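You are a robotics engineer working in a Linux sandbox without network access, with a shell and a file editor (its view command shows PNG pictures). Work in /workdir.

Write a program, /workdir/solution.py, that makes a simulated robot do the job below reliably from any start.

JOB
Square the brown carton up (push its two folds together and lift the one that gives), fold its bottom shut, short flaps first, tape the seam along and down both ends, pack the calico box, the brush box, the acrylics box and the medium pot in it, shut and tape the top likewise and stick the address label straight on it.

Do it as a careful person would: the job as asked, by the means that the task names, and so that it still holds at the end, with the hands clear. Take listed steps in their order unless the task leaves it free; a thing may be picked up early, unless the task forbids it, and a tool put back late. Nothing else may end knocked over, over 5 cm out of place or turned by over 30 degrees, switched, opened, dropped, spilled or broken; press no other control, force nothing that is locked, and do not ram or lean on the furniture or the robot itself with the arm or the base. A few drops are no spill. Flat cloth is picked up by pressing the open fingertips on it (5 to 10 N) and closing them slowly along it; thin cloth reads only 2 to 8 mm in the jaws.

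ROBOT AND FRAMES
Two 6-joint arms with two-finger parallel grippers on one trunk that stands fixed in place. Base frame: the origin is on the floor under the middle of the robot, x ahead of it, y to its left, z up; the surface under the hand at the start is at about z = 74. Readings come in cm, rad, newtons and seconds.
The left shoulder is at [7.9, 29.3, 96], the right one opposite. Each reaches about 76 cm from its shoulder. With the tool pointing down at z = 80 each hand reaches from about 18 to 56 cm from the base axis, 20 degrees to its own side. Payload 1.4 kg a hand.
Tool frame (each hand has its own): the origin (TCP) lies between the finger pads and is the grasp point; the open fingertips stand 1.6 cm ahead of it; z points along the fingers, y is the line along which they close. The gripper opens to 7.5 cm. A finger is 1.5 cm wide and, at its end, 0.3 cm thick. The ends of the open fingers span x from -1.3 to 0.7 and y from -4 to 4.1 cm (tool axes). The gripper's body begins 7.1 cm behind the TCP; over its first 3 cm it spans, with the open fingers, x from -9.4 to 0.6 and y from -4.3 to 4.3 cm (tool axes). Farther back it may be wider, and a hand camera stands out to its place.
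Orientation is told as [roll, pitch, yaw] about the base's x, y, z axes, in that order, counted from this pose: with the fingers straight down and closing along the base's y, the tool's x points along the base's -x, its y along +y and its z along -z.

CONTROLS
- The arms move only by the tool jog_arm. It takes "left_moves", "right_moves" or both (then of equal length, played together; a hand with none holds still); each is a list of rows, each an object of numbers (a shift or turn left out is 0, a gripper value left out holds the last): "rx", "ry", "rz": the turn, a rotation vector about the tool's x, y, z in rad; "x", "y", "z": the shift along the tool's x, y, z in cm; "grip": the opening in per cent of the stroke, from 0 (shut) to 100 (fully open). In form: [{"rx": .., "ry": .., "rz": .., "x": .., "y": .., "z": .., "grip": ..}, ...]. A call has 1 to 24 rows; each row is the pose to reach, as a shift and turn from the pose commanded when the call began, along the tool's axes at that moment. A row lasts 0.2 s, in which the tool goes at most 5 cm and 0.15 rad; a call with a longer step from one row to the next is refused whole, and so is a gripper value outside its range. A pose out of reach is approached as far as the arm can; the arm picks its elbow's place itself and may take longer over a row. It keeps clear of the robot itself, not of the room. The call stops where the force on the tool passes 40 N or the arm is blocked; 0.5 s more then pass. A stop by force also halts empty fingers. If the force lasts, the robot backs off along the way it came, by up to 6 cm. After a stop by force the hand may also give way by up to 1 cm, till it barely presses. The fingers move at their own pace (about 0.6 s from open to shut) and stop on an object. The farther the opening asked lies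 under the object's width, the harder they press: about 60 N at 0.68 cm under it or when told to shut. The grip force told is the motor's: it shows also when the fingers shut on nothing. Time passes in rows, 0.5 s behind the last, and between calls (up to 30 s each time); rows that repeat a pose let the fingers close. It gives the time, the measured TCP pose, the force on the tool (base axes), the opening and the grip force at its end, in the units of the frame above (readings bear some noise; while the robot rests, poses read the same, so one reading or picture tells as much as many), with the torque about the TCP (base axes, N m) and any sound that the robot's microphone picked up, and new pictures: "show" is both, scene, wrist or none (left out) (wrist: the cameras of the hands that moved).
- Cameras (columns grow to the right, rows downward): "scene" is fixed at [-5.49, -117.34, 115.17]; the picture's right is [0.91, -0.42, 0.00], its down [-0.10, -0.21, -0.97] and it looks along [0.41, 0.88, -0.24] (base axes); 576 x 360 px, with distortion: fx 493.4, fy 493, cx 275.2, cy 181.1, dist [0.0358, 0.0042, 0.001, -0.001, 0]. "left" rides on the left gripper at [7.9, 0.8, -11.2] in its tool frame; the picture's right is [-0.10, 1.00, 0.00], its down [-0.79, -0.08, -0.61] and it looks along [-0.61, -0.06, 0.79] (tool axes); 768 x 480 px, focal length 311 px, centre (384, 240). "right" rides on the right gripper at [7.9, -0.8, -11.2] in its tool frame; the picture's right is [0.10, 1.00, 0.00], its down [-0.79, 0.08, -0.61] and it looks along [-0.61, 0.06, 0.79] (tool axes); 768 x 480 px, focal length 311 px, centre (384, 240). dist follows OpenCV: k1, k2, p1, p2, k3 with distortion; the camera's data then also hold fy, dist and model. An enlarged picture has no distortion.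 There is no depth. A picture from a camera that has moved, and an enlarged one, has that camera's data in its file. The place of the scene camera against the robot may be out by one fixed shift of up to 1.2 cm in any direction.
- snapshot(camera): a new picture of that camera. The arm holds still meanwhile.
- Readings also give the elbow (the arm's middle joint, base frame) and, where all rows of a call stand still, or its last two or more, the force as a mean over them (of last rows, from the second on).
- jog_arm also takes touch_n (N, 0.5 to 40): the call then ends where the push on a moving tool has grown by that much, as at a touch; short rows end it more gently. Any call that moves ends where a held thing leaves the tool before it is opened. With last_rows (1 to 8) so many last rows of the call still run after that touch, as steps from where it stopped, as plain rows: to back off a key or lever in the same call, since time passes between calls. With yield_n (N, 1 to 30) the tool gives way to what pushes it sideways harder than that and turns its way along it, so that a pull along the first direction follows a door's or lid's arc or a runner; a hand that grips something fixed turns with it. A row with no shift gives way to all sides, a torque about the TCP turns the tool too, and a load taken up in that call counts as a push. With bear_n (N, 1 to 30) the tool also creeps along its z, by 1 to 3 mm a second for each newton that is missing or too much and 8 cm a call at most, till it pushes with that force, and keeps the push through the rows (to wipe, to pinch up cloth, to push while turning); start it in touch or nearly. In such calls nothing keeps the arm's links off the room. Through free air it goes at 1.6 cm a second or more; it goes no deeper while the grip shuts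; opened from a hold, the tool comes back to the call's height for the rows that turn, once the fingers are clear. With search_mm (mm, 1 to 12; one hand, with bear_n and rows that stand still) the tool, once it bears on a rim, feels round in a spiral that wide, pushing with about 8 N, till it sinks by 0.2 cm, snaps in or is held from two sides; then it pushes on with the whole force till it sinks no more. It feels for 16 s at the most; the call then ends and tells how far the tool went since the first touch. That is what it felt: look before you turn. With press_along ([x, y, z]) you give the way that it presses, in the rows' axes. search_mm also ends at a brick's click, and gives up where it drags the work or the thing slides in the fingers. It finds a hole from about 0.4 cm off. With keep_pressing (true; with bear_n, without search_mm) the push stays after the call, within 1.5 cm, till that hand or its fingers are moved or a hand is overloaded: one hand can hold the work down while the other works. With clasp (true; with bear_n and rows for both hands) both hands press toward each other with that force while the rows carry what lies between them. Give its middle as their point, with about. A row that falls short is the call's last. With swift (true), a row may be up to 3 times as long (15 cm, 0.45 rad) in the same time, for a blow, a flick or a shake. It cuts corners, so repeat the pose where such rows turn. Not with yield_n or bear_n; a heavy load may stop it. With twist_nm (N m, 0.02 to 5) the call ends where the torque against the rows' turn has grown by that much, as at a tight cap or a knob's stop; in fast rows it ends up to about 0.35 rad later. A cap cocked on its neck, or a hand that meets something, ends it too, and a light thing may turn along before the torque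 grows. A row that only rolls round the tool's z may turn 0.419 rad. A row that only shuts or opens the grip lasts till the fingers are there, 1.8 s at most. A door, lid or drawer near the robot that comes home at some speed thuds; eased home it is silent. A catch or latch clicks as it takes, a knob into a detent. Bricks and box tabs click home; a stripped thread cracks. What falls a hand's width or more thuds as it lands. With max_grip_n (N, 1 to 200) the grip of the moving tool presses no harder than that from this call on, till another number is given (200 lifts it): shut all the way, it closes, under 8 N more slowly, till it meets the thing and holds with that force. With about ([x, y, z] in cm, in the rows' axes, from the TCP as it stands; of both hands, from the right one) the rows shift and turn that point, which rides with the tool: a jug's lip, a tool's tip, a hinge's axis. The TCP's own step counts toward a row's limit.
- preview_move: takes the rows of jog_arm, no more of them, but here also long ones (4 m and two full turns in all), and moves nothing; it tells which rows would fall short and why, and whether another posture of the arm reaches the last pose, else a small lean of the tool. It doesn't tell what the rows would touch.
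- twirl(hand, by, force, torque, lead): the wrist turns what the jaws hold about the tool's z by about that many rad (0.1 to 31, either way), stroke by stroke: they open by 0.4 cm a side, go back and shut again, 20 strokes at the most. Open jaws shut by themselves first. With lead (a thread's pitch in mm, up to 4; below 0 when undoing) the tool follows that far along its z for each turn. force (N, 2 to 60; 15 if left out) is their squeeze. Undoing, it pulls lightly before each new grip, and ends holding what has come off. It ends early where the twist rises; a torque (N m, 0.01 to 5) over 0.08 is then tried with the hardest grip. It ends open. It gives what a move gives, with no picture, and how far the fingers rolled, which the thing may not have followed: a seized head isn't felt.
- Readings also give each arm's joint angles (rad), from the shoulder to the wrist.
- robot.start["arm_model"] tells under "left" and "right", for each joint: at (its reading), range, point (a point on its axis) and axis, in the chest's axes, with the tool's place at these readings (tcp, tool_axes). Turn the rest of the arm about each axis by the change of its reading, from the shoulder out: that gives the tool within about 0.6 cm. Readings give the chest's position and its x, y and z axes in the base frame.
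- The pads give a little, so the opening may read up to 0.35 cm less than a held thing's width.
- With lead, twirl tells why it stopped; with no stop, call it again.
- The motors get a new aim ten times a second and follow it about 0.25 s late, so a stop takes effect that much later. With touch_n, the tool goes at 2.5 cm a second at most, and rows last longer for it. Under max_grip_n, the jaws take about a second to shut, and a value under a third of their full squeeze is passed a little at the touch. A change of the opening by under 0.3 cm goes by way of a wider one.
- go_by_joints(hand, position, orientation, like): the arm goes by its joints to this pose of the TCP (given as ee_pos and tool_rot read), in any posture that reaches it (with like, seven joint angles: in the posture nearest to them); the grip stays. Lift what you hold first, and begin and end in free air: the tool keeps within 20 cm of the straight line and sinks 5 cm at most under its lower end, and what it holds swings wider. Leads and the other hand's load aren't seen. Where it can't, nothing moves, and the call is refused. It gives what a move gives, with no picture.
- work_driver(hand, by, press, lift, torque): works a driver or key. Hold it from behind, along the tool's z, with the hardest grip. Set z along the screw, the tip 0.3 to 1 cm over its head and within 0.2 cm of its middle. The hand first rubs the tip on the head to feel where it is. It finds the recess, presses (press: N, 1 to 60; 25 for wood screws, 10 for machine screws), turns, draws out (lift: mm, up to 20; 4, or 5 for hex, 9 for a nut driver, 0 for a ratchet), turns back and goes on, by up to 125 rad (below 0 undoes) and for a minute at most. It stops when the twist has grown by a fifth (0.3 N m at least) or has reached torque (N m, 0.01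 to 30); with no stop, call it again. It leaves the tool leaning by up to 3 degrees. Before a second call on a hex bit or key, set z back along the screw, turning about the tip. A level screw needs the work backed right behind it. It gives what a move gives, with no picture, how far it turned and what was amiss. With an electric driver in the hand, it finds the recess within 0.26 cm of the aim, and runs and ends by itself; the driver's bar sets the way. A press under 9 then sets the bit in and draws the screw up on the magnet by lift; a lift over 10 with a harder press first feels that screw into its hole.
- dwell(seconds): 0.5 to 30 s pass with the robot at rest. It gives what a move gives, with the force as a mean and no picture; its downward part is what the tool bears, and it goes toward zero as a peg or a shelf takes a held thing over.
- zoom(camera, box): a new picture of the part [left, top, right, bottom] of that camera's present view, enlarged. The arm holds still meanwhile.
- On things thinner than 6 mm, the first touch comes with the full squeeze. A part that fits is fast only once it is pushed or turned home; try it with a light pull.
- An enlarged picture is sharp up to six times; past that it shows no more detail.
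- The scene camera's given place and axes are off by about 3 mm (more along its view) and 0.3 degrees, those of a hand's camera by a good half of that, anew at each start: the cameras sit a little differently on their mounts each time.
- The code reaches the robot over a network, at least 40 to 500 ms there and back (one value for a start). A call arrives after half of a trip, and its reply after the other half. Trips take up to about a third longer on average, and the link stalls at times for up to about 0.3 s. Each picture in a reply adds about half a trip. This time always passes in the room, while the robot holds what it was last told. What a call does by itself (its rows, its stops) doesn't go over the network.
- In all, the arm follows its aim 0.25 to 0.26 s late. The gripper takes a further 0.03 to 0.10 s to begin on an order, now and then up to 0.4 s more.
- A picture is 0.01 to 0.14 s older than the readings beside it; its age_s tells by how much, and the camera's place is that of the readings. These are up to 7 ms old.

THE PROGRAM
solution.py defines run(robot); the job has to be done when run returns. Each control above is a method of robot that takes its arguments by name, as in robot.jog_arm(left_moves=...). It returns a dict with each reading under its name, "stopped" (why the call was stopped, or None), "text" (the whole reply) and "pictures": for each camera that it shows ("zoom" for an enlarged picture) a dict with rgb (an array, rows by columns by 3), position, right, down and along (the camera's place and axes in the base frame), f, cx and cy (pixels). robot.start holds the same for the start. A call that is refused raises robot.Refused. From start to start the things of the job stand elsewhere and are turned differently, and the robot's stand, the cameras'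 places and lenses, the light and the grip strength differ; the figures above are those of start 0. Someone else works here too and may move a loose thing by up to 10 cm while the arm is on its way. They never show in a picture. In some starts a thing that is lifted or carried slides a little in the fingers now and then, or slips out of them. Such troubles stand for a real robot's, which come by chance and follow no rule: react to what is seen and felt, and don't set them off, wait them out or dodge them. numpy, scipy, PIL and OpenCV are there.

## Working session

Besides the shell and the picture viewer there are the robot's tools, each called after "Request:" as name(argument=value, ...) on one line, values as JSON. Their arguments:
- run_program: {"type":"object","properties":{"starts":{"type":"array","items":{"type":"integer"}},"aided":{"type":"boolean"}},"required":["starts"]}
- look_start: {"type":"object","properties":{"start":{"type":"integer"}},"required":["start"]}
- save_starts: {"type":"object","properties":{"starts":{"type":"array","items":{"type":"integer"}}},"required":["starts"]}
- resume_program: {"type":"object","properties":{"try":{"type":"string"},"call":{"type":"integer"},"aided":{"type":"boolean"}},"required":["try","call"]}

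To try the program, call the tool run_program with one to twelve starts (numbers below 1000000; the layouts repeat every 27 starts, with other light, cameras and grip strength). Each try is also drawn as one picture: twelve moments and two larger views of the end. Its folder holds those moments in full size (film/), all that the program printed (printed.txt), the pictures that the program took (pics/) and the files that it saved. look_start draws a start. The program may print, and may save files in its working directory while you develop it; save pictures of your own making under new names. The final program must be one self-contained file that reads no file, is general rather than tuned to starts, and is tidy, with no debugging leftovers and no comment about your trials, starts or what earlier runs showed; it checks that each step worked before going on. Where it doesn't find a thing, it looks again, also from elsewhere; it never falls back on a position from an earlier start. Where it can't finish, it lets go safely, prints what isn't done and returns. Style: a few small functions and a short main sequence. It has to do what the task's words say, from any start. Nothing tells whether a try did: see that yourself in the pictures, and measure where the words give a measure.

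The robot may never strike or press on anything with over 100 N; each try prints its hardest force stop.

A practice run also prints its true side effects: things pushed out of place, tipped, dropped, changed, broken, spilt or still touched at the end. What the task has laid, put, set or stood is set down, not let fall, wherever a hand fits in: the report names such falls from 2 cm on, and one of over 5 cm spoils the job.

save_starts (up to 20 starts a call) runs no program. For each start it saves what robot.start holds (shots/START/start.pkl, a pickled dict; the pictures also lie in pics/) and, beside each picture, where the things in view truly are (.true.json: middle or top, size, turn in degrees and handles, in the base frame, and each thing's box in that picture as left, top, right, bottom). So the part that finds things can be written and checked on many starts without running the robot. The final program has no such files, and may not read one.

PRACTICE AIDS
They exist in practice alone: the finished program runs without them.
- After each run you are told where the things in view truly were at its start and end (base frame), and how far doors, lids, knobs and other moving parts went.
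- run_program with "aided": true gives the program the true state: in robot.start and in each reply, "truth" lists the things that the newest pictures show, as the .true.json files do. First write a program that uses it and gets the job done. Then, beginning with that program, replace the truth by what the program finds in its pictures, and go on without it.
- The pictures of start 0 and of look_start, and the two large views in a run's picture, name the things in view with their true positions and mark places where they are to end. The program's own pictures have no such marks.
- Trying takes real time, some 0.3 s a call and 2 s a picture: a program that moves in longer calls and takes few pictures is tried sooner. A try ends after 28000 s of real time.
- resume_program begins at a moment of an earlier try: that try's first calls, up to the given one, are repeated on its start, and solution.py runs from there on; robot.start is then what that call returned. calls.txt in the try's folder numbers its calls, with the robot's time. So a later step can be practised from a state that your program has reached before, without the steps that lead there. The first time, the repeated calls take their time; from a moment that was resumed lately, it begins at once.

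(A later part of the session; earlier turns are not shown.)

```bash
cd /workdir && cat src/f_bench.py src/e_things.py
```

```text
# ---------------------------------------------------------------- the bench: looking, finding room and carrying

class Bench:
    """The things on the table, and where there is room between them."""
    CORNER = np.array([0, -90, TABLE])

    def __init__(self, rig):
        views = survey(rig)
        self.rig, self.carton, self.gun, self.label, self.goods = rig, Carton(), Gun(), Label(), goods()
        self.things = [self.carton, self.gun, self.label] + self.goods
        for thing in [thing for thing in self.things if not thing.find(views, 50)]:
            self.locate(thing)
        self.gun_place = self.gun.values.copy()
        votes, seen = chart(views, ['table'], shift(*self.CORNER), (100, 150), 1)
        self.bare = np.uint8(votes > 0.3 * seen + 0.2)
        for thing in self.things:
            paint(self.bare, (apply(thing.pose, thing.foot()) - self.CORNER)[:, :2], 1)
        self.bare = cv2.erode(cv2.dilate(cv2.medianBlur(self.bare, 3), np.ones((13, 13))), np.ones((15, 15)))

    @property
    def stand(self):
        """Where the carton is to stand; its low top needs more room from the robot's body than its bottom."""
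        return self.site + 2 * toward(self.site[2], 0) * (self.carton.stance > BOTTOM_UP)

    def travel(self, left=None, right=None, jaws=(None, None)):
        """Take the hands over all things to poses or postures, and set their jaws on the way."""
        top = max(solid[:, 2].max() for thing in self.things for solid in thing.bulk())
        grips = {hand: np.repeat([arm.width, width], 2)
                 for (hand, arm), width in zip(self.rig.arms.items(), jaws) if width is not None}
        self.rig.swing(left, right, over=top + 2.5, grips=grips, hold=3)

    def visit(self, arm, end, width=7.5):
        """Take one hand somewhere, and the other out of its way."""
        ends = {other.hand: PARK[other.hand] for other in self.rig.free_arms()}
        self.travel(**{**ends, arm.hand: end}, jaws=[width if hand == arm.hand else None for hand in HANDS])

    def look_at(self, arm, *vantage):
        self.visit(arm, arm.vantage(*vantage))
        self.view = self.rig.look(arm.hand)
        return self.view

    def locate(self, thing, *forms, looks=1, first=None):
        """Look at a thing; where it is not seen, look again from elsewhere, and then at what was most like it."""
        thing.hunch = thing.values
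        for reaches in ((12, 20, 50), (50, 50)):
            target, views = np.r_[thing.hunch[:2], TABLE + 0.7 * thing.bulk()[0][:, 2].max()], []
            arms = sorted(self.rig.free_arms(), key=lambda arm: (arm is not first) * np.linalg.norm(arm.base - target))
            for k, reach in enumerate(reaches):
                back = k + 2 * (self.rig.right not in arms)
                views.append(self.look_at(arms[-(k % 2)], target, (36, 42, 46, 48, 46)[back], (60, 50, 40, 45, 30)[back]))
                if any(thing.find(views[skipped:], reach, *forms) for skipped in range(len(views) - looks + 1)):
                    return thing.pose
        raise Unfinished(f'the {thing.name} is not to be found')

    def clearance(self, points, ignored):
        return min(thing.distance(points) for thing in self.others(ignored))

    def others(self, thing):
        return [other for other in self.things if other is not thing]

    def places(self, thing, wish, turns, others, margin=1.5, reach=30):
        """Places on the bare table that keep clear of others, the nearest to the wished one first."""
        steps = np.arange(-reach, reach + 1, 1.5)
        changes, foot = lattice(steps, steps, turns), thing.foot()
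        for values in wish + changes[np.argsort(np.linalg.norm(changes * [1, 1, 0.15], axis=1))]:
            points = apply(on_table(*values), foot)
            columns, rows = np.clip((points - self.CORNER)[:, :2].round(), 0, [99, 149]).astype(int).T
            if self.bare[rows, columns].all() and all(other.distance(points) > margin for other in others):
                yield values

    def holds(self, thing, T, arms, styles):
        """The arms and styles of grasp that can take a thing at a pose, best first, each with its cost."""
        options = []
        for arm, (style, cost) in itertools.product(arms, styles.items()):
            tool = T @ thing.grasp(*style)
            if reaches(arm, tool):
                hand = np.r_[arm.outline(tool, thing.size[1] + 1.6), apply(tool, hull(7.5) - 9 * UP)]
                room = min(self.clearance(hand, thing), self.carton.distance(hand) - 0.8)
                cost += 8 * max(1 - room, 0) + max(6.5 - arm.body_room(tool), 0) + 0.2 * abs(arm.ik(tool)[0][5])
                options.append((cost, arm, style))
        return sorted(options, key=lambda option: option[0])

    def plan(self, thing, places):
        """An arm and a grasp that take a thing to one of the first places, or None."""
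        options = self.holds(thing, thing.pose, self.rig.free_arms(), thing.styles())
        options = [(arm, thing.grasp(*style)) for cost, arm, style in options if cost < options[0][0] + 4][:60]
        for place in itertools.islice(places, 400):
            for arm, grasp in options:
                T = on_table(*place) @ grasp
                if reaches(arm, T, 6.5) and self.clearance(arm.outline(T, thing.size[1] + 2), thing) > 1.2:
                    return arm, grasp, place
        return None


def reaches(arm, T, room=4.5):
    farther = shift(*toward(heading(T[:3, 3] - arm.base), 0) + 4 * UP)
    return (arm.ik(T)[1] > 0.05 and arm.ik(farther @ T)[1] > -0.03
            and all(arm.body_room(T @ shift(z=-back)) > room for back in (0, 9)))


def take(bench, thing, arm, grasp):
    """Grip a thing, watching it on the way down."""
    rig, hand, expected, moved = bench.rig, arm.hand, thing.pose, f'the {thing.name} is no longer where it was'
    grasp = shift(z=max(0.5 - apply(grasp, hull(thing.size[1] + 1.6))[:, 2].min(), 0)) @ grasp
    bench.visit(arm, expected @ grasp @ shift(z=-9))
    require(thing.find([rig.look(hand)], 4) and close(expected, thing.pose, 3, 12), moved)
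    rig.move(**{hand: thing.pose @ grasp @ shift(z=-4)}, grips={hand: thing.size[1] + 1.6}, hold=2)
    rig.settle(hand, tries=2)
    require(thing is bench.gun or thing.stays(rig.look(hand)), moved)
    rig.move(**{hand: thing.pose @ grasp}, speed=5)
    rig.settle(hand, within=0.35, tries=1)
    rig.grip(thing.grip_force, **{hand: 0})
    arm.hold(thing, shift(z=arm.pose[2, 3] - TABLE - grasp[2, 3]) @ grasp)
    arm.check_load()


def lift_off(arm, height):
    """The way that eases a hand's push and raises it."""
    return [(shift(z=z) @ arm.fk(arm.goal), FREE) for z in (0, height)]


def let_go(rig, arm, slack):
    width = arm.load.size[1] + slack
    arm.hold(None)
    rig.move(**{arm.hand: (arm.fk(arm.goal), FREE)}, grips={arm.hand: [0, 0, width, width]}, hold=4)
    rig.move(**{arm.hand: lift_off(arm, 5)}, hold=0)


def put_down(bench, arm, place):
    """Carry the held thing to a place on the table, as low as the other things allow."""
    rig, thing, T = bench.rig, arm.load, on_table(*place) @ arm.grasp
    for lift in (3, 5.5, 10, 20):
        if all(bench.clearance(apply(arm.fk(q), arm.extent()), thing) > 1.6 for q in arm.route(T, lift)[4:-4]):
            break
    rig.swing(**{arm.hand: shift(z=3) @ T}, over=lift)
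    rig.move(**{arm.hand: [shift(z=0.8) @ T, shift(z=0.2) @ T, (T, -(0.5 + 0.7 * thing.weight) * UP)]}, speed=8)
    require(place is thing.values or arm.pose[2, 3] < T[2, 3] + 0.9, f'the {thing.name} does not come down')
    let_go(rig, arm, 2)
    thing.values = np.array(place)


def carry(bench, thing, places):
    """Carry a thing to the first of some places that a hand can serve; tells whether there was one."""
    if plan := bench.plan(thing, places):
        arm, grasp, place = plan
        take(bench, thing, arm, grasp)
        put_down(bench, arm, place)
        bench.locate(thing)
    return bool(plan)


def set_aside(bench, thing, kept):
    """Move a thing out of some spaces, toward the left arm."""
    bench.locate(thing)
    wish = np.r_[thing.values[:2] + 8 * unit(bench.rig.left.base[:2] - thing.values[:2]), thing.values[2]]
    require(carry(bench, thing, bench.places(thing, wish, range(-90, 91, 15), kept + bench.others(thing), 2)),
            f'the {thing.name} cannot be moved out of the way')


def free_hands(bench):
    """Draw the empty hands back and park them, then put down what is held where it came from."""
    rig = bench.rig

    def relax():
        rig.left.relax()
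        rig.right.relax()

    def draw_back():
        rig.move(**{arm.hand: [arm.pose] * 4 + [shift(z=1) @ arm.pose @ shift(z=-3)] for arm in rig.free_arms()},
                 grips={arm.hand: arm.width + 1.2 for arm in rig.free_arms()}, speed=6)

    def park():
        bench.travel(**{arm.hand: PARK[arm.hand] for arm in rig.free_arms()})

    def lay_down():
        for arm in rig.arms.values():
            if arm.load:
                put_down(bench, arm, arm.load.values)
    for step in (relax, draw_back, park, lay_down, lay_down, park):
        try:
            step()
        except Unfinished:
            relax()


# ---------------------------------------------------------------- the things of the job

class Thing:
    """A rigid thing on the table: the prisms that show its colours, and its x, y and bearing."""
    weight, grip_force = 1.0, 30

    def __init__(self, name, colours, solids, symmetry=180, values=(45, -15, 0)):
        self.name, self.colours, self.solids, self.symmetry = name, colours, solids, symmetry
        self.size = np.r_[np.ptp(solids[0], axis=0)[:2], solids[0][:, 2].max()]
        self.values = np.array(values, float)

    @property
    def pose(self):
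        return on_table(*self.values[:3])

    def shape(self, values):
        return [apply(on_table(*values), solid) for solid in self.solids]

    def bulk(self):
        return self.solids

    def foot(self):
        return np.concatenate([lattice(*np.linspace(s.min(0), s.max(0), 7).T[:2], [0]) for s in self.bulk()])

    def distance(self, points):
        local = apply(inv(self.pose), points)
        return min(np.maximum(s.min(0) - 9 * UP - local, local - s.max(0)).max(-1).min() for s in self.bulk())

    def grasp(self, bearing=0, along=0, lean=0, side=0):
        """The tool's pose in the thing's frame."""
        tips = turn('z', bearing) @ shift(along, 0, max(self.size[2] - 2.7, 0.6))
        return tips @ turn('x', side) @ turn('y', lean) @ DOWN @ shift(*-TIP)

    def styles(self):
        """The ways to grasp it, each with how awkward it is."""
        slack = min(self.size[0] / 2 - 2.2, 5)
        options = itertools.product(range(0, 360, max(self.symmetry, 20)), {slack * k / 2 for k in range(-2, 3)},
                                    range(-30, 31, 10), (0, -12, 12))
        return {style: np.abs(style) @ [0, 0.4, 0.07, 0.2] for style in options}

    def find(self, views, reach, least=0.6):
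        """Search so far round its last place; tells whether it is there."""
        levels = {z for solid in self.solids for z in solid[:, 2]}
        slices = [(z, [solid[solid[:, 2] == z] for solid in self.solids if z in solid[:, 2]]) for z in levels]
        bearings = self.values[2] + wrap(np.arange(0, self.symmetry, 6), self.symmetry)
        colours = self.colours + ['card'] * (reach < 6 and 'cream' in self.colours)   # cream in the hand's shadow
        guesses = self.values, np.array(spot(views, colours, slices, self.values, reach, bearings))
        return self.accept([fit(views[-4:], colours, self.shape, guess, np.array([1, 1, 6]), 0.6)
                            for guess in guesses], least)

    def stays(self, view):
        """Whether a close view, which shows only a part of it, still has it in its place."""
        twin = copy.copy(self)
        return twin.find([view], 5, 0.36) and close(self.pose, twin.pose, 2, 12)

    def accept(self, fits, least=0.6):
        self.hunch, support = max(fits, key=lambda found: found[1])
        if support > least:
            self.values = self.hunch
        return support > least


class Gun(Thing):
    ROLLER = np.array([14.15, -5.05, 2.75])
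    weight, grip_force = 4.0, 200

    def __init__(self):
        super().__init__('tape gun', ['red'], [block((-15.35, -3.4), (-2.8, -0.6), (1.1, 4.7)),
                                              drum(3.7, 1.0, 3.6, (5.2, 5.4))], 360, (55, -45, 0))

    def bulk(self):
        return [self.solids[0], drum(3.7, 1.0, 5.3, (0, 5.8)), block((6, 15.4), (-6.3, -1), (0, 5.4))]

    def grasp(self, bearing=0, along=0, lean=0, side=0):
        return shift(along - 5.5, -1.7, 2.6) @ turn('y', -lean) @ turn('z', bearing) @ DOWN

    def styles(self):
        return {(0, along, lean): abs(lean - 30) / 15 - along for along in (-0.5, -2, -4) for lean in range(20, 51, 5)}

    @staticmethod
    def swivelled(place, by):
        """Its place after a turn about its heavy end."""
        return np.r_[apply(on_table(*place) @ shift(4) @ turn('z', by), [-4, 0, 0])[:2], place[2] + by]


class Label(Thing):
    def __init__(self):
        super().__init__('address label', ['white'], [block((-4.5, 4.5), (-3, 3), (7.42, 7.52))])

    def bulk(self):
        return self.solids + [block((-2.1, 9.7), (-6, 6), (0, 7.5))]


FAR, LEFT, NEAR, RIGHT = range(4)
FLAT, BOTTOM_UP, ON_ITS_SIDE, UPRIGHT, TIPPED_OVER = range(5)


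class Carton(Thing):
    """The carton: x, y and bearing of its middle, then its form: the angles of its walls and four flaps, its stance.

    Its x runs along its length, away from the left arm. The four flaps are the bottom's till that is turned down."""

    def __init__(self):
        self.name, self.colours = 'carton', ['card', 'tape']
        self.values = np.r_[45.0, -20.0, -90.0, 2.0, np.zeros(4), FLAT]

    @property
    def flaps(self):
        return self.values[4:8]

    @property
    def stance(self):
        return round(self.values[8])

    @property
    def mouth(self):
        """The frame between the long flaps' upper hinges."""
        return self.body(self.values) @ shift(z=4.8)

    def body(self, values):
        """The frame in the middle of the walls, with its z toward the four flaps."""
        stance = round(values[8])
        height = {BOTTOM_UP: 12.4, UPRIGHT: 5.15}.get(stance, 0.35 + 7.5 * np.sin(np.radians(values[3])))
        return on_table(*values[:3]) @ shift(z=height) @ turn('x', (90, 0, 90, 0, -90)[stance])

    def axle(self, offset):
        """A level frame along its length, so far off the middle of its walls."""
        return pose(self.body(self.values)[:3, 3], self.pose[:3, :3]) @ shift(*offset)

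    def form_in(self, stance):
        """Its form once it is turned into a stance."""
        if self.stance in (FLAT, stance):
            return *self.values[3:8], stance
        return 90, *[90 * (stance == BOTTOM_UP)] * 4, stance

    def forms(self):
        """The forms that it may have after a mishap."""
        if self.stance == FLAT:
            return [(walls, 0, 0, 0, 0, FLAT) for walls in (2, 25, 50, 75, 105)]
        flaps = (0, 0, 0, 0), (62, 0, 0, 0), (62, 0, 50, 0), (85, 0, 85, 30), (87, 45, 87, 45), (90, 90, 90, 90)
        return [(self.values[3], *angles, self.stance) for angles in flaps if self.stance % 2]

    def shape(self, values):
        across, solids, others = 7.5 * toward(values[3], 0), [], 90 * (round(values[8]) > BOTTOM_UP)
        for side, middle in enumerate(([11, 0, 0], across, [-11, 0, 0], -across)):
            half, rim, bearing = (11, 4.8, 90 * side) if side % 2 else (7.5, 4.45, values[3] + 90 * side - 90)
            wall = self.body(values) @ shift(*middle) @ turn('z', bearing)
            solids.append(apply(wall, block((0, 0.35), (-half, half), (-rim, rim))))
            for end, angle in ((0, values[4 + side]), (180, others)):
                hinge = wall @ turn('x', end) @ shift(z=rim) @ turn('y', -angle)
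                solids.append(apply(hinge, block((0, 0.35), (0.3 - half, half - 0.3), (0, 7.5))))
        return solids

    def bulk(self):
        length, width = np.abs(7.5 * toward(self.values[3], 0)[:2]) + (11.35, 0.35)
        if self.stance % 2 == 0:
            return [block((-length, length), (-12.3, 12.3), (0, 2 * width))]
        top = self.mouth[2, 3] - TABLE + max(7.5 * np.cos(np.radians(self.flaps)).max(), 0.35)
        return [block((-length, length), (-width, width), (0, top))]

    def find(self, views, reach, forms=()):
        """Search round its last place, in its last form and in others."""
        doubt = (3, 8) if self.stance % 2 else (8, 0.1)
        spread = np.r_[1.5, 1.5, 6, np.repeat(doubt, (1, 4)), 0.1]
        bearings, fits = self.values[2] + np.arange(-3, 3.1, 0.4) * min(reach, 15), []
        for form in (self.values[3:], *forms):
            parts = np.array(self.shape(np.r_[0, 0, 0, form])) - TABLE * UP
            place = spot(views if form[0] < 12 else views[-1:], self.colours, [(parts[..., 2].mean(), parts)],
                         self.values, reach, bearings)
            for blur in (1.8, 0.9):
                fits.append(fit(views[-4:], self.colours, self.shape, np.r_[place, form], spread, blur))
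                place = fits[-1][0][:3]
        return self.accept(fits)


def goods():
    return [Thing('calico box', ['cream', 'white'], [block((-8.5, 8.5), (-2, 2), (3.5, 3.6))]),
            Thing('brush box', ['red'], [block((-8.25, 8.25), (-1.5, 1.5), (0, 2))]),
            Thing('acrylics box', ['blue'], [block((-5, 5), (-2.6, 2.6), (0, 3.4))]),
            Thing('medium pot', ['green'], [drum(0, 0, 2.2, (0, 3.8))], 6)]
```

```bash
cd /workdir && cat src/g_square.py src/j_main.py
```

```text
# ---------------------------------------------------------------- squaring the carton up

def space(xs, ys, at=(0, 0, 0)):
    return Thing('space', [], [block(xs, ys, (0, 9))], values=at)


def relay(bench):
    """Where the left hand lays things down for the right one."""
    return space((-22, -15), (-2, 15), bench.stand)


def pinning(y, z):
    """The left fingertips over the lying carton's lowest flap, from the middle of its lower wall."""
    return hand_at([-1.5, y, z], [0.55, 0.7, -0.8], [-1, 0, 0])


def make_room(bench):
    """Choose where the carton is to be squared and where it is to stand, and move the goods out of the way."""
    def room_from_body(place):
        return min(place[0], 47) + min(bench.rig.left.body_room(on_table(*place) @ shift(-7.5) @ pinning(-14, 2)), 3)
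    fixtures = [bench.label, bench.gun]
    mats = bench.places(space((-27, 19), (-7, 13)), (47.5, -22.5, -78), range(-48, 7, 6), fixtures)
    bench.mat = max(itertools.islice(mats, 200), key=room_from_body, default=None)
    bench.site = next(bench.places(space((-6, 16), (-7, 12)), (45.7, -15, -42), [0], [bench.label]), None)
    require(bench.mat is not None and bench.site is not None, 'there is no room to work')
    kept = [space((-22.5, 19), (-12.3, 12.3), values) for values in (bench.mat, bench.carton.values[:3])]
    kept.append(space((-13, 17), (-12.3, 12.3), bench.stand))
    for thing in bench.goods:
        if min(room.distance(apply(thing.pose, thing.foot())) for room in kept) < 0.3:
            set_aside(bench, thing, kept + [relay(bench)])


def at_fold(arm, C, point, squeeze=0.0, lift=0.0, tilt=0.0):
    """Shut fingertips beside a point of the lying carton, and their push."""
    along = [tilt + 0.18 - 0.1 * arm.side, 0.25, -1]
    T = C @ shift(0.3 * arm.side) @ hand_at(point, along, [0, -1, 0])
    return arm.within_reach(T, 0.5), C[:3, :3] @ [-arm.side * squeeze, 0, lift]


def at_folds(rig, *stages):
    """Both hands' ways through stages of (carton's pose, distance from its fold, height, squeeze, lift)."""
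    return [[at_fold(arm, C, [arm.side * (18.5 + off), -1, z], *push) for C, off, z, *push in stages]
            for arm in rig.arms.values()]


def span(rig):
    return np.linalg.norm(apply(rig.left.pose, TIP) - apply(rig.right.pose, TIP))


def touch_folds(bench):
    """Take the flat carton between the fingertips; tells whether it is between them."""
    rig, C = bench.rig, bench.carton.pose
    bench.travel(*(way[0][0] for way in at_folds(rig, (C, 1.8, 2.5))), jaws=(0, 0))
    rig.move(*at_folds(rig, (C, 1.8, 0.3), (C, 1.7, 0.3, 0, -2), (C, 1.6, 0.3, 0, -4), (C, 0, 0.3, 3, -4),
                       (C, 0, 0.3, 7, -5)), speed=3.5)
    return span(rig) > 36.3


def slide_flat(bench, place):
    """Slide the flat carton between the fingertips to a place."""
    rig, C, goal = bench.rig, bench.carton.pose, on_table(*place)
    if touch_folds(bench):
        beyond = 1.6 / np.dot(gap(C, goal), [1, 0.2])   # the soft arms trail
        rig.move(*at_folds(rig, *((blend(C, goal, s), 0, 0.3, 6, -2) for s in np.linspace(0, 1 + beyond, 5))), speed=8)
        bench.carton.values[:3], C = place, goal
    rig.move(*at_folds(rig, (C, 0, 0.5), (C, 1, 1), (C, 1.5, 3)))


def right_fold(angle, y):
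    """Where the right fold is, from the middle of the lower wall, when the walls stand at an angle."""
    return np.array([11, y, 0.3]) + 15 * toward(0, -angle)


def push_folds(bench, peak):
    """Push the two folds together, and lift the right one as it gives."""
    rig, B = bench.rig, bench.carton.pose @ shift(-7.5)

    def follow(*steps):
        stop, push = [], []
        for angle, force in steps:
            fold = right_fold(angle, -1)
            stop.append(at_fold(rig.left, B, [-11, -1, 0.3], 0.6 * force, -12, max(angle - 45, 0) / 120))
            squeeze, _, down = force * unit(fold - [-11, -1, 0.3])
            push.append(at_fold(rig.right, B, fold - 0.55 * UP, squeeze, -down))
        return rig.move(stop, push, speed=8)
    if touch_folds(bench):
        follow((2, 9), (2, 18))
        follow((6, peak), (20, peak - 5), (30, 16), (45, 11)); say('45','l','r')
        if span(rig) < 36.3:
            follow((60, 8), (75, 6), (90, 5), (75, 4), (60, 3), (40, 0))
        else:
            follow((20, 8), (2, 6), (2, 0))
    rig.move([at_fold(rig.left, B, [-11 - z / 2, -1, 0.3 + z]) for z in (0, 4)],
             [at_fold(rig.right, B, [x, -1, 9]) for x in (25, 27)])
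    bench.carton.values[:4] = *apply(B, [5.8, 0, 0])[:2], heading(B[:3, 0]), 40


def set_walls(bench, seconds):
    """Pin the carton down by a flap and hold its walls far past square, so that they spring back to square."""
    rig, carton = bench.rig, bench.carton
    angle = carton.values[3]
    B = carton.pose @ shift(-7.5 * np.cos(np.radians(angle)))

    def pin(y, z, press=0):
        return B @ pinning(y, z), -press * UP

    def wall(a, off=0.5):
        return at_fold(rig.right, B, right_fold(a, -3) - 2.5 * toward(0, -max(a, 90)) + [off, 0, 0], tilt=-a / 300)
    bench.visit(rig.left, pin(-14, 2)[0], 0)
    rig.move([pin(-10, 1.8), pin(-10, 0.8), pin(-10, 0.9, 9)], speed=8)
    bench.visit(rig.right, wall(angle, 2.5)[0], 0)
    rig.move(right=[wall(a) for a in np.linspace(angle, 139, 11)], speed=10); say('over','l','r')
    rig.robot.dwell(seconds=seconds)
    rig.move(right=[wall(a) for a in np.linspace(130, 80, 5)] + [wall(80, 2)], speed=12)
    rig.move([pin(-10, 0.8), pin(-10.5, 2.5), pin(-14, 3)], speed=8)
    carton.values[:4] = *B[:2, 3], carton.values[2], 90
    bench.travel(right=PARK['right'])


def square_up(bench):
    carton = bench.carton
    for attempt in range(7):
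        C = bench.locate(carton, carton.forms() if attempt else [])
        angle = carton.values[3]
        if angle > 86:
            return
        if angle > 20:
            set_walls(bench, 6)
        elif not close(C, on_table(*bench.mat), 3, 8):
            slide_flat(bench, bench.mat)
        else:
            push_folds(bench, 26 + attempt)
    raise Unfinished('the carton does not come square')


PIVOTS = {BOTTOM_UP: (0, -3.6, 1.2), ON_ITS_SIDE: (0, -1.3, 1.7)}   # its weight does not swing it past the turn


def clasp(axis, roll, off=0.0, aside=0.0, force=0.0):
    """Both hands' stages for holding the carton by its ends: two left fingers can roll it on one right finger."""
    left = shift(-11.35 - off) @ turn('x', roll) @ hand_at(FREE, toward(0, 37), -UP, [-1, 0, 1.6])
    right = hand_at([11.35, -aside, 0], [-0.42, 0.75, -0.5], [-0.2, -0.5, -0.75], EDGE + [0, 4.05, 0])
    return (axis @ left, force * axis[:3, 0]), (axis @ right, -force * axis[:3, 0])


def in_step(*pairs):
    return map(list, zip(*pairs))


def lift_carton(bench, pivot, roll, by=0):
    """Clasp the carton at a pivot, roll its upper side away from the robot just over the table, and set it down."""
    rig, carton, form = bench.rig, bench.carton, bench.carton.values[3:].copy()
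    start = carton.axle(pivot)
    corners = apply(inv(start) @ carton.pose, carton.bulk()[0])
    bench.travel(*(T for T, _ in clasp(start, roll, 2.2, 6)), jaws=(6.5, 1))
    rig.move(*clasp(start, roll, 2))
    rig.settle(*HANDS, tries=1)
    rig.move(*in_step(clasp(start, roll), clasp(start, roll, force=8)), speed=4, grips=dict(right=[1, 7.5, 7.5])); say('clasp','l','r')
    require(max(rig.left.lag, rig.right.lag) < 2.2, 'the carton is not clasped')
    carton.values[3:] = carton.form_in(carton.stance % 4 + 1) if by else form
    carton.values[:3] = bench.stand
    end, last = carton.axle(apply(turn('x', -by), pivot)), roll - by

    def under_way(share):
        axis = blend(start, end, share)
        axis[2, 3] = TABLE + 0.5 + by / 90 - apply(turn('x', -by * share), corners)[:, 2].min()
        return clasp(axis, roll - by * share, force=8)
    rig.move(*in_step(*map(under_way, np.linspace(0, 1, 10)), clasp(end, last, force=8)), speed=8); say('down','l','r')
    rig.move(*in_step(clasp(end, last), clasp(end, last, 2), clasp(end, last, 2.2, 9)), speed=6,
             grips=dict(right=[7.5, 7.5, 1, 1, 1]))
    bench.locate(carton, [form])


def pinch_flap(bench, T):
    rig = bench.rig
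    bench.visit(rig.left, T @ shift(z=-7), 4.5)
    rig.move(T, speed=10)
    rig.grip(25, left=0); say(f'pinch {rig.left.width}','l')
    require(rig.left.width > 0.1, 'the long flap is not between the fingers')


def drag_carton(bench):
    """Draw the carton by a long flap to where it is to stand."""
    rig, carton = bench.rig, bench.carton
    grasp = inv(carton.pose) @ astride(carton, LEFT, carton.flaps[LEFT], -4, 5.3, 35)
    pinch_flap(bench, carton.pose @ grasp)
    carton.values[:3] = bench.stand
    rig.move(carton.pose @ grasp, speed=7)
    rig.settle('left'); say('dragged','l')
    rig.grip(left=4.5)
    rig.move(carton.pose @ grasp @ shift(z=-7))
    bench.locate(carton)


def next_lift(bench, turning):
    """Give the carton a quarter turn; or set it on its stand, also where the left hand lacks the room for a turn."""
    carton = bench.carton
    pivot = PIVOTS.get(carton.stance, (0, -1.3, 0))
    hand = clasp(carton.axle(pivot), 35, 3)[0][0]
    if carton.stance == FLAT and bench.label.distance(apply(hand, hull(6.5))) < 2:
        lift_carton(bench, (0, 0, 3.5), 35)
    elif turning and (on_stand(bench) or bench.rig.left.body_room(hand) > 5.5):
        lift_carton(bench, pivot, 35, 90)
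    else:
        lift_carton(bench, (0, 2, 1), 0)


def on_stand(bench):
    return close(bench.carton.pose, on_table(*bench.stand), 2.5, 7)


def stand_carton(bench, stance):
    """Bring the carton into a stance on the place where it is to stand."""
    carton = bench.carton
    for _ in range(8):
        if carton.stance == stance and on_stand(bench):
            return
        if carton.stance == stance and carton.flaps[LEFT] < 70:
            drag_carton(bench)
        else:
            next_lift(bench, carton.stance != stance)
    raise Unfinished('the carton does not stand as it should')


def find_bottom(bench):
    """The half-shut carton has much the same outline in all stances: see from which edge the tape runs down its end."""
    carton, above = bench.carton, bench.view
    near = bench.look_at(bench.rig.left, apply(carton.pose, [-11, 0, 8]), 38, 40, carton.values[2] - 8)
    for turns in (0, 3, 1, 2):
        twin, stance = copy.copy(carton), (carton.stance - 1 + turns) % 4 + 1
        twin.values = np.r_[carton.values[:3], carton.form_in(stance)]
        if not turns or twin.find([near, above], 8):
            bottom = twin.body(twin.values) @ turn('x', 0 if stance == BOTTOM_UP else 180) @ shift(z=4.8)
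            near.info = 'carton', twin.values.copy(), stance, True; keep('bottom',near); print('strip',stance,[round(100*tape_contrast(near, bottom, -11.35, z)) for z in (-2.7, -3.7, -4.7)])
            if min(tape_contrast(near, bottom, -11.35, z) for z in (-2.7, -3.7, -4.7)) > 0.15 or G.get('dry'):
                carton.values = twin.values
                return
    raise Unfinished('the taped bottom is not to be seen')


def turn_over(bench):
    for _ in range(8):
        if bench.carton.stance != BOTTOM_UP:
            find_bottom(bench)
        if bench.carton.stance == UPRIGHT:
            return
        next_lift(bench, True)
    raise Unfinished('the carton does not turn over')


# ---------------------------------------------------------------- the job

JOB = {'make room': make_room,
       'square the carton up': square_up,
       'fold and tape its bottom': lambda bench: close_carton(bench, BOTTOM_UP),
       'turn it over': turn_over,
       'pack the goods': pack_goods,
       'fold and tape its top': lambda bench: close_carton(bench, UPRIGHT),
       'stick the label on': stick_label}


def persevere(bench, step):
    """Do a step; after a mishap, free the hands, look again and go on. Tells whether it got done."""
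    for attempt in range(6):
        try:
            if attempt:
                bench.locate(bench.carton, bench.carton.forms(), looks=2)
            step(bench)
            return True
        except Unfinished as mishap:
            print(f'Mishap: {mishap}.'); note_mishap()
            free_hands(bench)
    return False


def run(robot):
    undone = list(JOB)
    try:
        bench = Bench(Rig(robot))
        while undone and persevere(bench, JOB[undone[0]]):
            undone.pop(0)
        if not persevere(bench, put_gun_back):
            undone.append('put the tape gun back')
        bench.travel(**PARK)
    except (Unfinished, robot.Refused) as trouble:
        print(f'Stopped: {trouble}.')
    print(f'Not done: {", ".join(undone)}.' if undone else 'The carton is packed, taped and labelled.')
```

```bash
cd /workdir && cat src/i_pack.py src/z_dev.py exp/common.py go mk ms dryall
```

```text
# ---------------------------------------------------------------- packing and labelling

def packing_style(bench, thing, T, y):
    """How the right hand can grasp a thing at a pose so that both fit into the carton, or None."""
    styles = {(bearing, along, lean, side): abs(lean) / 20 for bearing, along, lean, side in thing.styles()
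              if -20 <= lean <= 10 and abs(0.19 * lean + along) < 2 - thing.size[0] / 35 * (along != 0) and side * y >= 0}
    return next((style for cost, _, style in bench.holds(thing, T, [bench.rig.right], styles) if cost < 2.5), None)


def lower_in(bench, lean, y, z):
    """Set the held thing down in the carton, so far from its middle and so high."""
    rig, carton, arm, thing = bench.rig, bench.carton, bench.rig.right, bench.rig.right.load

    def inside(y, z):
        return carton.pose @ shift(0, y, z) @ thing.grasp(0, -0.19 * lean, lean, 2.6 * y)
    rig.swing(right=inside(0, 19.5), over=19.5)
    bench.locate(carton); print('inhand',thing.name[:3],lean,inhand(thing))
    rig.move(right=inside(0, 18.5), speed=6)
    rig.settle('right', tries=1)
    rig.move(right=[inside(0, 7.5), inside(y, 7), inside(y, z - 0.2)], speed=9); say('in','r')
    require(arm.pose[2, 3] < inside(y, 9.4 - thing.size[2])[2, 3], f'the {thing.name} does not go in')
    let_go(rig, arm, 1)
    bench.things.remove(thing)
    rig.move(right=[inside(0, 10), inside(0, 18)]); say('out'); shot('out',cams='r')


def fell_in(bench, thing):
    """Whether a thing that was last known over the open carton is nowhere on the table, and its colour shows inside."""
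    with contextlib.suppress(Unfinished):
        bench.locate(thing)
    if bench.carton.distance([thing.pose[:3, 3]]) > 0:
        return False
    view = bench.look_at(bench.rig.right, bench.carton.mouth[:3, 3], 26); keep('inside',view)
    return chart([view], thing.colours, bench.carton.pose @ shift(-10, -6.5, 4), (20, 13), 2)[0].sum() > 20


def bring_near(bench, thing, y):
    """Lay a thing where the right hand can take it; other goods make way if they have to."""
    wish = np.r_[apply(on_table(*bench.stand), [-20, 7, 0])[:2], 30]
    others = [other for other in bench.others(thing) if other in bench.goods]
    others.sort(key=lambda other: -np.linalg.norm(other.values[:2] - wish[:2]))
    while not carry(bench, thing, (
            place for place in bench.places(thing, wish, range(-180, 180, 20), bench.others(thing), 2, reach=12)
            if all(packing_style(bench, thing, shift(d, d) @ on_table(*place), y) for d in (0.6, -0.6)))):
        require(others, f'the {thing.name} cannot be brought near')
        set_aside(bench, others.pop(), [relay(bench)])


def pack(bench, thing, y, z):
    """Put a thing in the carton with the right hand."""
    if not packing_style(bench, thing, bench.locate(thing), y):
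        bring_near(bench, thing, y)
    style = packing_style(bench, thing, thing.pose, y); print('style',thing.name[:3],style and _v(style),thing.values)
    require(style, f'the {thing.name} is out of reach')
    take(bench, thing, bench.rig.right, thing.grasp(*style))
    lower_in(bench, style[2], y, z)


def pack_goods(bench):
    """Pack the goods in two stacks: the brush box on the calico box, the pot on the acrylics box."""
    for thing in bench.goods[::-1]:
        if thing in bench.things and fell_in(bench, thing):
            bench.things.remove(thing)
    for thing, y, z in zip(bench.goods, (-3.7, -3.7, 3.2, 3.2), (0.75, 4.35, 0.75, 4.15)):
        if thing in bench.things:
            stand_carton(bench, UPRIGHT)
            pack(bench, thing, y, z)
    bench.locate(bench.carton)


def peeling_way(bench):
    """The hand's way to the label's free end and off its feeder, as straight and as level as reach and room allow.

    Also gives the hand's pose in the frame of a label that it is about to lay down."""
    B = bench.label.pose @ shift(-3.6, 0, 7.45)
    for dip, bearing, side in sorted(lattice(range(15, 44, 4), range(-60, 1, 10), (90, -90)),
                                     key=lambda option: option @ [1, -0.5, -0.1]):
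        grasp, laying = (hand_at(FREE, toward(bearing, d), toward(bearing + side, 0)) for d in (dip, max(33 + bearing / 1.8, 4)))
        way = [B @ shift(*step) @ grasp for step in (-4 * toward(bearing, 5), FREE, (-3, 0, 1), (-5, 0, 4), (-6, 0, 9))]
        if all(bench.rig.left.ik(T)[1] > 0.02 and bench.clearance(apply(T, hull(3)), bench.label) > 1.2 for T in way[:4]):
            return way, laying
    raise Unfinished('the label is out of reach')


def peel_label(bench):
    """Pinch the label's free end and draw it off its feeder; gives the hand's pose for laying it down."""
    rig = bench.rig
    bench.locate(bench.label, first=rig.left)
    way, laying = peeling_way(bench)
    bench.visit(rig.left, way[0], 3)
    rig.settle('left')
    rig.move(way[1], speed=4, hold=2)
    rig.grip(10, left=0); say(f'pinch {rig.left.width} {_v(way[1][:3,2]@bench.label.pose[:3,:3],2)}','l'); shot('pinch',cams='l')
    require(rig.left.width < 0.25, 'the fingers do not shut on the label')
    rig.move(way[2:], speed=4); shot('peeled',cams='l')
    return laying


def lay_label(bench, laying):
    """Lay the label on the left long flap, far end first, and dab it down."""
    rig, K = bench.rig, bench.carton.mouth @ shift(-2, 4, 0.35)

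    def held(x, z):
        return K @ shift(x, 0, z) @ laying

    def dab(x, z, press=0):
        return K @ hand_at([x, 0, z], toward(120, 50), -UP), -press * UP
    rig.swing(held(-1.4, 5.8), dab(8, 4)[0], over=K[2, 3] - TABLE + 8, grips=dict(right=0))
    rig.settle(*HANDS); shot('hover',K[:3,3],14,cams='r')
    rig.move([held(-1.6, 4.7), held(-2.5, 3), held(-2.9, 2), held(-3, 1)], speed=3); shot('low',K[:3,3],14)
    rig.move(right=[dab(3, 2), dab(3, 0.3), dab(3, 0.3, 6)], speed=6)
    rig.move(held(-3, 1.6), grips=dict(left=1.6), hold=2)
    rig.move([held(-3, 1.6) @ shift(z=-back) for back in (2.5, 7)], speed=4)
    for x in (0, -3, 3):
        rig.move(right=[(rig.right.fk(rig.right.goal), FREE), shift(z=1.5) @ rig.right.fk(rig.right.goal),
                        dab(x, 1.8), dab(x, 0.3), dab(x, 0.3, 7)], speed=8, hold=2)
    rig.move(right=[dab(3, 0.3), dab(3, 4)])


def label_skew(bench):
    """By how many degrees the label lies askew on the carton's top; None if it is not there."""
    C, bearing = bench.locate(bench.carton), bench.carton.values[2]
    label = Thing('stuck label', ['white'], [block((-4.5, 4.5), (-3, 3), (10.25, 10.35))],
                  values=(*apply(C, [-1.5, 4, 0])[:2], bearing))
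    found = label.find([bench.view], 5) and np.all(np.abs(inv(C) @ label.pose)[:2, 3] < (8, 6))
    print('label',found,_v((inv(C)@label.pose)[:2,3]),round(wrap(label.values[2]-bench.carton.values[2],180),1))
    return abs(wrap(label.values[2] - bearing, 180)) if found else None


def stick_label(bench):
    if (skew := label_skew(bench)) is None:
        lay_label(bench, peel_label(bench))
        skew = label_skew(bench)
    require(skew is not None, 'the label is not on the carton')
    require(skew < 8, 'the label is askew')


# ================================================================ DEV HARNESS
import pickle, os, traceback, time
np.set_printoptions(precision=1, suppress=True, linewidth=220)
_out = None
def print(*a):
    global _out
    if _out is None: _out = open('out.txt', 'a')
    _out.write(' '.join(str(x) for x in a) + '\n'); _out.flush()
class Rec:
    def __init__(s, robot, n=0):
        s.__dict__.update(r=robot, n=n, start=robot.start, Refused=robot.Refused, truth={}, t=robot.start.get('time', 0), log=[], fresh=set())
        s.note(robot.start)
    def note(s, r):
        s.fresh = set()
        for t in r.get('truth', []):
            k = t['name'].replace('brown carton ', ''); s.truth[k] = t; s.fresh.add(k)
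        s.t = r.get('time', s.t)
    def __getattr__(s, k):
        if k.startswith('__'): raise AttributeError(k)
        def call(**kw):
            s.n += 1
            r = getattr(s.r, k)(**kw); s.note(r)
            s.log.append((s.n, k, {a: b for a, b in r.items() if a not in ('pictures', 'text')}))
            extra = [l for l in r.get('text', '').split('\n') if not l.startswith(('time', 'left_', 'right_', 'chest', 'left joints', 'right joints', 'stops so')) and 'it has an f' not in l and l]
            extra = [re.sub('; the commanded.*|, approached as far as the arm can| .the readings are.*|the arm w(as|ould) ', '', l) for l in extra if not l.startswith('stopped in') or 'left the tool' not in l]
            if extra and k != 'snapshot': print(f'   [{s.n}] !!', ' / '.join(extra)[:200])
            return r
        return call
G = {}
def _v(a, k=1): return ','.join(f'{x:.{k}f}' for x in a).replace('-0.0', '0').replace('0.', '.') if np.abs(a).max() < 10 else ','.join(f'{x:.{k}f}' for x in a)
def state():
    R = G['rec']; T = R.truth; b = G['S'].get('bench'); o = ''
    f = lambda k: f"{T[k]['now']:.0f}" if k in R.fresh else '?'
    if not T or not b: return o
    tv = true_values(b.carton)
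    if tv is not None: o += f"C{_v(apply(inv(b.carton.pose), [*tv[:2], 0])[:2])} y{wrap(tv[2] - b.carton.values[2]):.0f} "
    if 'brown carton' in R.fresh: o += f"t{T['brown carton']['tilt']} "
    o += 'W' + f('left wall' if 'left wall' in R.fresh else 'right wall')
    e = {1: 'bottom', 3: 'top'}.get(b.carton.stance)
    if e: o += ' F ' + ' '.join(f(f'{k} {e} flap') for k in (('right', 'back', 'left', 'front') if e != 'top' else ('right', 'front', 'left', 'back')))
    return o
def say(tag, *hands):
    R = G['rec']; rig = G['rig']; o = f'[{R.n}] {tag}'
    for h in hands:
        a = rig.arms[{'l': 'left', 'r': 'right'}.get(h, h)]; g = a.fk(a.goal)
        b = G['S'].get('bench'); C = b.carton.pose[:3, :3] if b else np.eye(3)
        o += f" {h[0]} d{_v((apply(a.pose, a.tip) - apply(g, a.tip)) @ C)} F{_v(a.felt() @ C, 0)}"
    st = state(); a, _, b = st.partition('W'); print(o, '|', a.replace(' t90 ', '').replace(' t0 ', ''), 'W' + b if b != G.get('lastW') else ''); G['lastW'] = b
def shot(tag, at=None, r=22, cams=()):
    R = G['rec']
    if at is not None:
        v = G['scene']; u = v.project(at); s = r * v.K[0, 0] / np.linalg.norm(np.array(at) - v.T[:3, 3]); s = min(s, 287)
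        x, y = np.clip(u[0], s, 576 - s), np.clip(u[1], s / 1.6, 360 - s / 1.6)
        p = R.zoom(camera='scene', box=[float(b) for b in (x - s, y - s / 1.6, x + s, y + s / 1.6)])['pictures']['zoom']
        keep(tag + '_s', View(p))
    for c in cams: keep(tag + '_' + c[0], G['rig'].look({'l': 'left', 'r': 'right', 's': 'scene'}.get(c, c)))
def keep(tag, view):
    R = G['rec']; os.makedirs('v', exist_ok=True)
    cv2.imwrite(f'v/{R.n:03d}_{tag}.jpg', view.rgb[:, :, ::-1], [1, 95])
    d = dict(view.__dict__); d['arm'] = None; d['hand'] = view.arm.hand if view.arm else None; d['truth'] = {k: R.truth[k] for k in R.fresh}
    d['poses'] = {h: a.pose for h, a in G['rig'].arms.items()}; d['joints'] = {h: a.joints for h, a in G['rig'].arms.items()}; d['widths'] = {h: a.width for h, a in G['rig'].arms.items()}
    d['rgb'] = cv2.imencode('.png', view.rgb)[1]; d['free'] = cv2.imencode('.png', view.free)[1]
    d = {k: v for k, v in d.items() if not k.startswith('_')}
    pickle.dump(d, open(f'v/{R.n:03d}_{tag}.pkl', 'wb'))
class _P(pickle.Pickler):
    def persistent_id(s, o):
        if o is G['rig']: return 'rig'
        if isinstance(o, type) and globals().get(o.__name__) is o and o.__module__ == Thing.__module__: return o.__name__
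class _U(pickle.Unpickler):
    def persistent_load(s, k): return G.get('rig') if k == 'rig' else globals()[k]
def checkpoint(name):
    import io
    R = G['rec']; rig = G['rig']; b = io.BytesIO(); _P(b).dump(G['S'])
    if any(a.load for a in rig.arms.values()) or os.path.exists(f'ck_{name}.pkl'): return
    pickle.dump(dict(n=R.n, arms={h: a.__dict__ for h, a in rig.arms.items()}, S=b.getvalue(), truth=R.truth, start=G['start'], name=name), open(f'ck_{name}.pkl', 'wb'))
    print(f'== checkpoint {name} at call {R.n}, {R.t:.0f} s, real {time.time()-G["t0"]:.0f}')
def true_values(th):
    R = G['rec']; T = R.truth; k = {'stuck label': 'address label', 'tape gun': 'red tape gun', 'carton': 'brown carton'}.get(th.name, th.name)
    if th.name != 'carton':
        if k not in R.fresh: return None
        return np.r_[T[k]['centre'][:2], th.values[2] + wrap(T[k]['yaw'] + 90 * ('label' in k) - th.values[2], th.symmetry)]
    if 'right wall' not in R.fresh or 'left wall' not in R.fresh:
        if 'brown carton' in R.fresh and th.stance % 2:
            yaw = th.values[2] + wrap(T['brown carton']['yaw'] - th.values[2], 180)
            return np.r_[np.array(T['brown carton']['centre'][:2]) + 7.68 * (2 - th.stance) * toward(yaw + 90, 0)[:2], yaw, 90]
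    for a, b in (('left wall', 'right wall'),):
        if a in R.fresh and b in R.fresh:
            p, q = np.array(T[a]['centre']), np.array(T[b]['centre'])
            return np.r_[(p + q)[:2] / 2, heading(q - p), T[a]['now']]
def _hook(cls):
    f = cls.find
    def find(th, views, reach, *a):
        k = dict(flaps=getattr(th, 'stance', 0) % 2)
        if G.get('dry') and len(views) < 8: return True
        t = time.process_time(); ok = f(th, views, reach, *a); tv = true_values(th)
        if len(views) < 8: views[-1].info = th.name, th.values.copy(), getattr(th, 'stance', ''), ok; keep('f' + th.name[:3], views[-1])
        if len(views) < 8 or not ok: print(f"[{G['rec'].n}] find {th.name[:6]} {'' if ok else 'FAILED'} s{G['support']:.2f} {_v(th.values[:4])} {_v(th.values[4:8], 0) if k.get('flaps') else ''}", '' if tv is None else f'err {_v(th.values[:len(tv)] - tv)}', state().split('W')[-1] if k.get('flaps') else '')
        return ok
    cls.find = find
_hook(Thing); _hook(Carton)
def _accept(th, fits, least=.6, f=Thing.accept): G['support'] = max(s for v, s in fits); return f(th, fits, least)
Thing.accept = _accept
def _survey(rig, f=survey):
    V = f(rig)
    for i, v in enumerate(V): keep(f'sv{i:02d}', v)
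    return V
survey = _survey
def _check(arm, f=Arm.check_load):
    if not G.get('dry'): f(arm)
Arm.check_load = _check
class Abort(Exception): pass
def note_mishap():
    import sys
    e = sys.exc_info()[1]; print(f"   at [{G['rec'].n}]", '>'.join(f.name for f in traceback.extract_tb(e.__traceback__)[1:] if f.name not in ('<lambda>', 'require', 'run_joints', 'play')))
    shot('mishap', [45, -15, 80], 40); G['mis'] = G.get('mis', 0) + 1
    if G['mis'] > G.get('patience', 9) or G.get('dry'): raise Abort()
def run(robot):
    import io, glob
    G['t0'] = time.time(); cv2.setNumThreads(1); ck = None
    if RESUME:
        cks = [pickle.load(open(f, 'rb')) for f in glob.glob(RESUME)]
        ck = min(cks, key=lambda c: sum(np.abs(c['arms'][h]['motors'] - np.delete(robot.start[h + '_joint angles'], 2)).sum() for h in HANDS) + abs(c['start']['pictures']['scene']['f'] - robot.start.get('pictures', {}).get('scene', c['start']['pictures']['scene'])['f']))
    G['rec'] = R = Rec(robot, ck['n'] if ck else 0)
    G['start'] = R.start = ck['start'] if ck else robot.start
    G['rig'] = rig = Rig(R); G['scene'] = View(R.start['pictures']['scene']); G['S'] = {}
    if ck:
        for h, d in ck['arms'].items(): rig.arms[h].__dict__.update(d)
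        R.truth = {**ck['truth'], **R.truth}; G['S'] = _U(io.BytesIO(ck['S'])).load(); G['from'] = ck['name']
    try:
        experiment(rig, G['S'])
    except Exception as e:
        print('EXC', repr(e), ' > '.join(f'{f.name}:{f.lineno}' for f in traceback.extract_tb(e.__traceback__)[1:]))
    print(f'end {R.n} calls {R.t:.0f} s real {time.time()-G["t0"]:.0f} cpu {time.process_time():.0f}')
    pickle.dump(R.log, open('log.pkl', 'wb'))
def TR(k): return G['rec'].truth[k]
def flat_frame():
    # origin: on the table under the front wall's middle; x away from the robot, y to the left
    t=TR('front bottom flap'); c=np.array(TR('brown carton')['centre']); p=np.array(TR('back wall')['pivot'])
    y=unit((c-p)*[1,1,0]); return pose([c[0],c[1],74],np.c_[np.cross(y,[0,0,1]),y,[0,0,1]])
def tipF(arm,F,own=TIP): return apply(inv(F)@arm.pose,own).round(2).tolist()
def cam_at(arm,eye,target):
    best=None
    for a in range(0,360,20):
        z=unit(np.subtract(target,eye)); x=unit(np.cross(z,[np.cos(np.radians(a)),np.sin(np.radians(a)),0]))
        T=pose(eye,np.c_[x,np.cross(z,x),z])@turn('x',-24)@inv(arm.camera); q,room=arm.ik(T)
        low=apply(T,[[0,4,1.6],[0,-4,1.6],[-9.4,5,-7],[-9.4,-5,-7]])
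        if low[:,2].min()<82: room-=5
        if best is None or room>best[0]: best=room,T
    print('room',best[0]); return best[1]
def zoomw(tag,arm,at,s=112):
    v=View(G['start']['pictures'][arm.hand],arm); u=v.project(at); u=np.clip(u,[s,s/1.6],[768-s,480-s/1.6])
    p=G['rec'].zoom(camera=arm.hand,box=[float(b) for b in (u[0]-s,u[1]-s/1.6,u[0]+s,u[1]+s/1.6)])['pictures']['zoom']; keep(tag,View(p,arm))
def spit(c,psi): return shift(*c)@turn('z',psi)@turn('y',90)   # z along the axis, x down
def truthK(end='bottom'):
    T=G['rec'].truth; R=G['rec']
    p={k:np.array(T[f'{k} {end} flap']['pivot']) for k in('left','right','front','back')}; stale=[k for k in p if f'{k} {end} flap' not in R.fresh]
    if stale: print('stale',stale)
    c=(p['left']+p['right'])/2; h=wrap(heading(p['right']-p['left'])+45,180)-45; print('C',c,round(h)); return shift(*c[:2],74)@turn('z',h)
dirn=lambda h,p:(turn('z',h)@turn('y',p))[:3,0]
def onflap(a,r,o): s,c=np.sin(np.radians(a)),np.cos(np.radians(a)); return -r*s+o*c, r*c+o*s
ROLLER=np.array([14.15,-5.05,2.75])
def gunC(x,z,th,y=0): return shift(x,y,z)@turn('y',-th)@pose([0,0,0],np.array([[0,0,-1],[1,0,0],[0,-1,0]]).T)@shift(*-ROLLER)
def gun_truth(): t=TR('red tape gun'); return shift(*t['centre'][:2],74)@turn('z',t['yaw'])
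def others():
    R=G['rec']
    for k in R.fresh:
        if 'tape' in k: print('   ',k,{a:b for a,b in R.truth[k].items() if a not in('name','box')})
def roller(C,held):
    R=G['rig'].right; T=inv(C)@R.pose@held; p=apply(T,ROLLER); x=T[:3,0]; z=T[:3,2]
    return f'roller {p} th {np.degrees(np.arctan2(x[0],-x[2])):.0f} axis yaw {np.degrees(np.arcsin(z[0])):.0f} tilt {np.degrees(np.arcsin(z[2])):.0f} felt {R.felt()@C[:3,:3]}'
def inhand(th,h='right'):
    R=G['rec']
    if th.name not in R.fresh: return '?'
    t=R.truth[th.name]; return _v(apply(inv(G['rig'].arms[h].pose),t['centre']))+f" tilt {t['tilt']}"
def rest_of_close(bench):
    take_gun(bench); run_tape(bench); put_down(bench, bench.rig.right, bench.gun.values); require(taped(bench), 'tape')
def steps(rig,S,upto='end'):
    names=['cal','room','square','bottom','over','pack','top','label','back','end']; F=[None,*JOB.values(),put_gun_back,lambda b:b.travel(**PARK)]
    at=G.get('from')
    if at is None: S['bench']=Bench(rig); checkpoint('cal'); at='cal'
    b=S['bench']
    if 'stand' in b.__dict__: b.site=b.__dict__.pop('stand')
    if at in('fold1','fold3'):
        i=names.index({'fold1':'bottom','fold3':'top'}[at]); todo=[rest_of_close]; F[i]=lambda b,f=F[i]:(todo.pop() if todo else f)(b)
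    at={'stand1':'square','fold1':'square','stand3':'pack','fold3':'pack'}.get(at,at)
    for i in range(names.index(at)+1,names.index(upto)+1):
        if not persevere(b,F[i]): return print('GAVE UP',names[i])
        checkpoint(names[i])
#!/bin/bash
# usage: ./go upto [checkpoint [nodry]]
cd /workdir; echo "def experiment(rig,S): steps(rig,S,'$1')" > exp/go.py; shift; ./mk exp/go.py "$@"
#!/bin/bash
# usage: ./mk exp/file.py [checkpoint.pkl]
cd /workdir
{ echo "import os; os.environ['OPENBLAS_NUM_THREADS']='1'"; cat $(ls src/[a-y]_*.py) src/z_dev.py exp/common.py $1; if [ -n "$2" ]; then echo "RESUME='/workdir/$2'"; else echo "RESUME=None"; fi; } > solution.py
python3 -m py_compile solution.py; date +%T
[ -n "$2" ] && [ -z "$3" ] && python3 tools/dry.py
true
#!/bin/bash
# ./ms run : mishaps of each start of a run
cd /workdir; for d in runs/${1}_start*; do echo "## $d"; grep -E "Mishap|  at \[|EXC|GAVE|^label|^tape|^strip|FAILED|^end|!!" $d/out.txt | grep -v 'heard: [rs]' | sed -E 's/ hand out of reach: row [0-9]+ .row [0-9]+://; s/ and [0-9.]+ rad.//; s/ .hand on something outside.//' | awk '{k=$0; gsub(/[0-9.]/,"",k); if(k==p&&k~/!!/){n++}else{if(n)print "   (+"n")"; n=0; print}; p=k}' | cut -c1-${2:-130}; done
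#!/bin/bash
# ./dryall starts... : dry runs, two at a time, worst value per kind of message
cd /workdir; mkdir -p tmp/d; rm -f tmp/d/*
printf '%s\n' "$@" | xargs -P2 -I{} sh -c 'python3 tools/dry.py {} > tmp/d/{}.txt 2>&1'
python3 - <<'P'
import glob,re,collections
D=collections.defaultdict(dict)
for f in sorted(glob.glob('/workdir/tmp/d/*.txt'),key=lambda f:int(f.split('/')[-1][:-4])):
    s=f.split('/')[-1][:-4]
    for l in open(f):
        l=l.strip()
        if l.startswith(('##','style','end ','strip','tape ','label ','inhand','tip ')): continue
        m=re.match(r'lean (\w+):\d+ (\w+) ([\d.]+)cm (\d+)deg',l)
        if m: k=f'lean {m[1]} {m[2]}'; D[k][s]=min(D[k].get(s,(0,'')),(-int(m[4]),'' if m[3]=='0.0' else m[3]+'cm')); continue
        m=re.match(r'([\w>]+) \d+ (.*)',l)
        if not m or l.startswith('at'): print(s,l); continue
        for p in m[2].split('; '):
            w=p.split()
            if w[0]=='limit': k,v=f'{m[1]} limit {w[1]} {w[2]}',(-float(w[3]),'')
            else: k,v=f"{m[1].replace('>travel>swing','>T').replace('persevere>','')} {w[0]}",(float(w[1]),w[2])
            D[k][s]=min(D[k].get(s,(9,'')),v)
for k,d in D.items():
    o=sorted(d.items(),key=lambda t:t[1]); print(k,f'n={len(d)}:',', '.join(f'{s}: {v[0]} {v[1]}' for s,v in o[:3]))
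P
```

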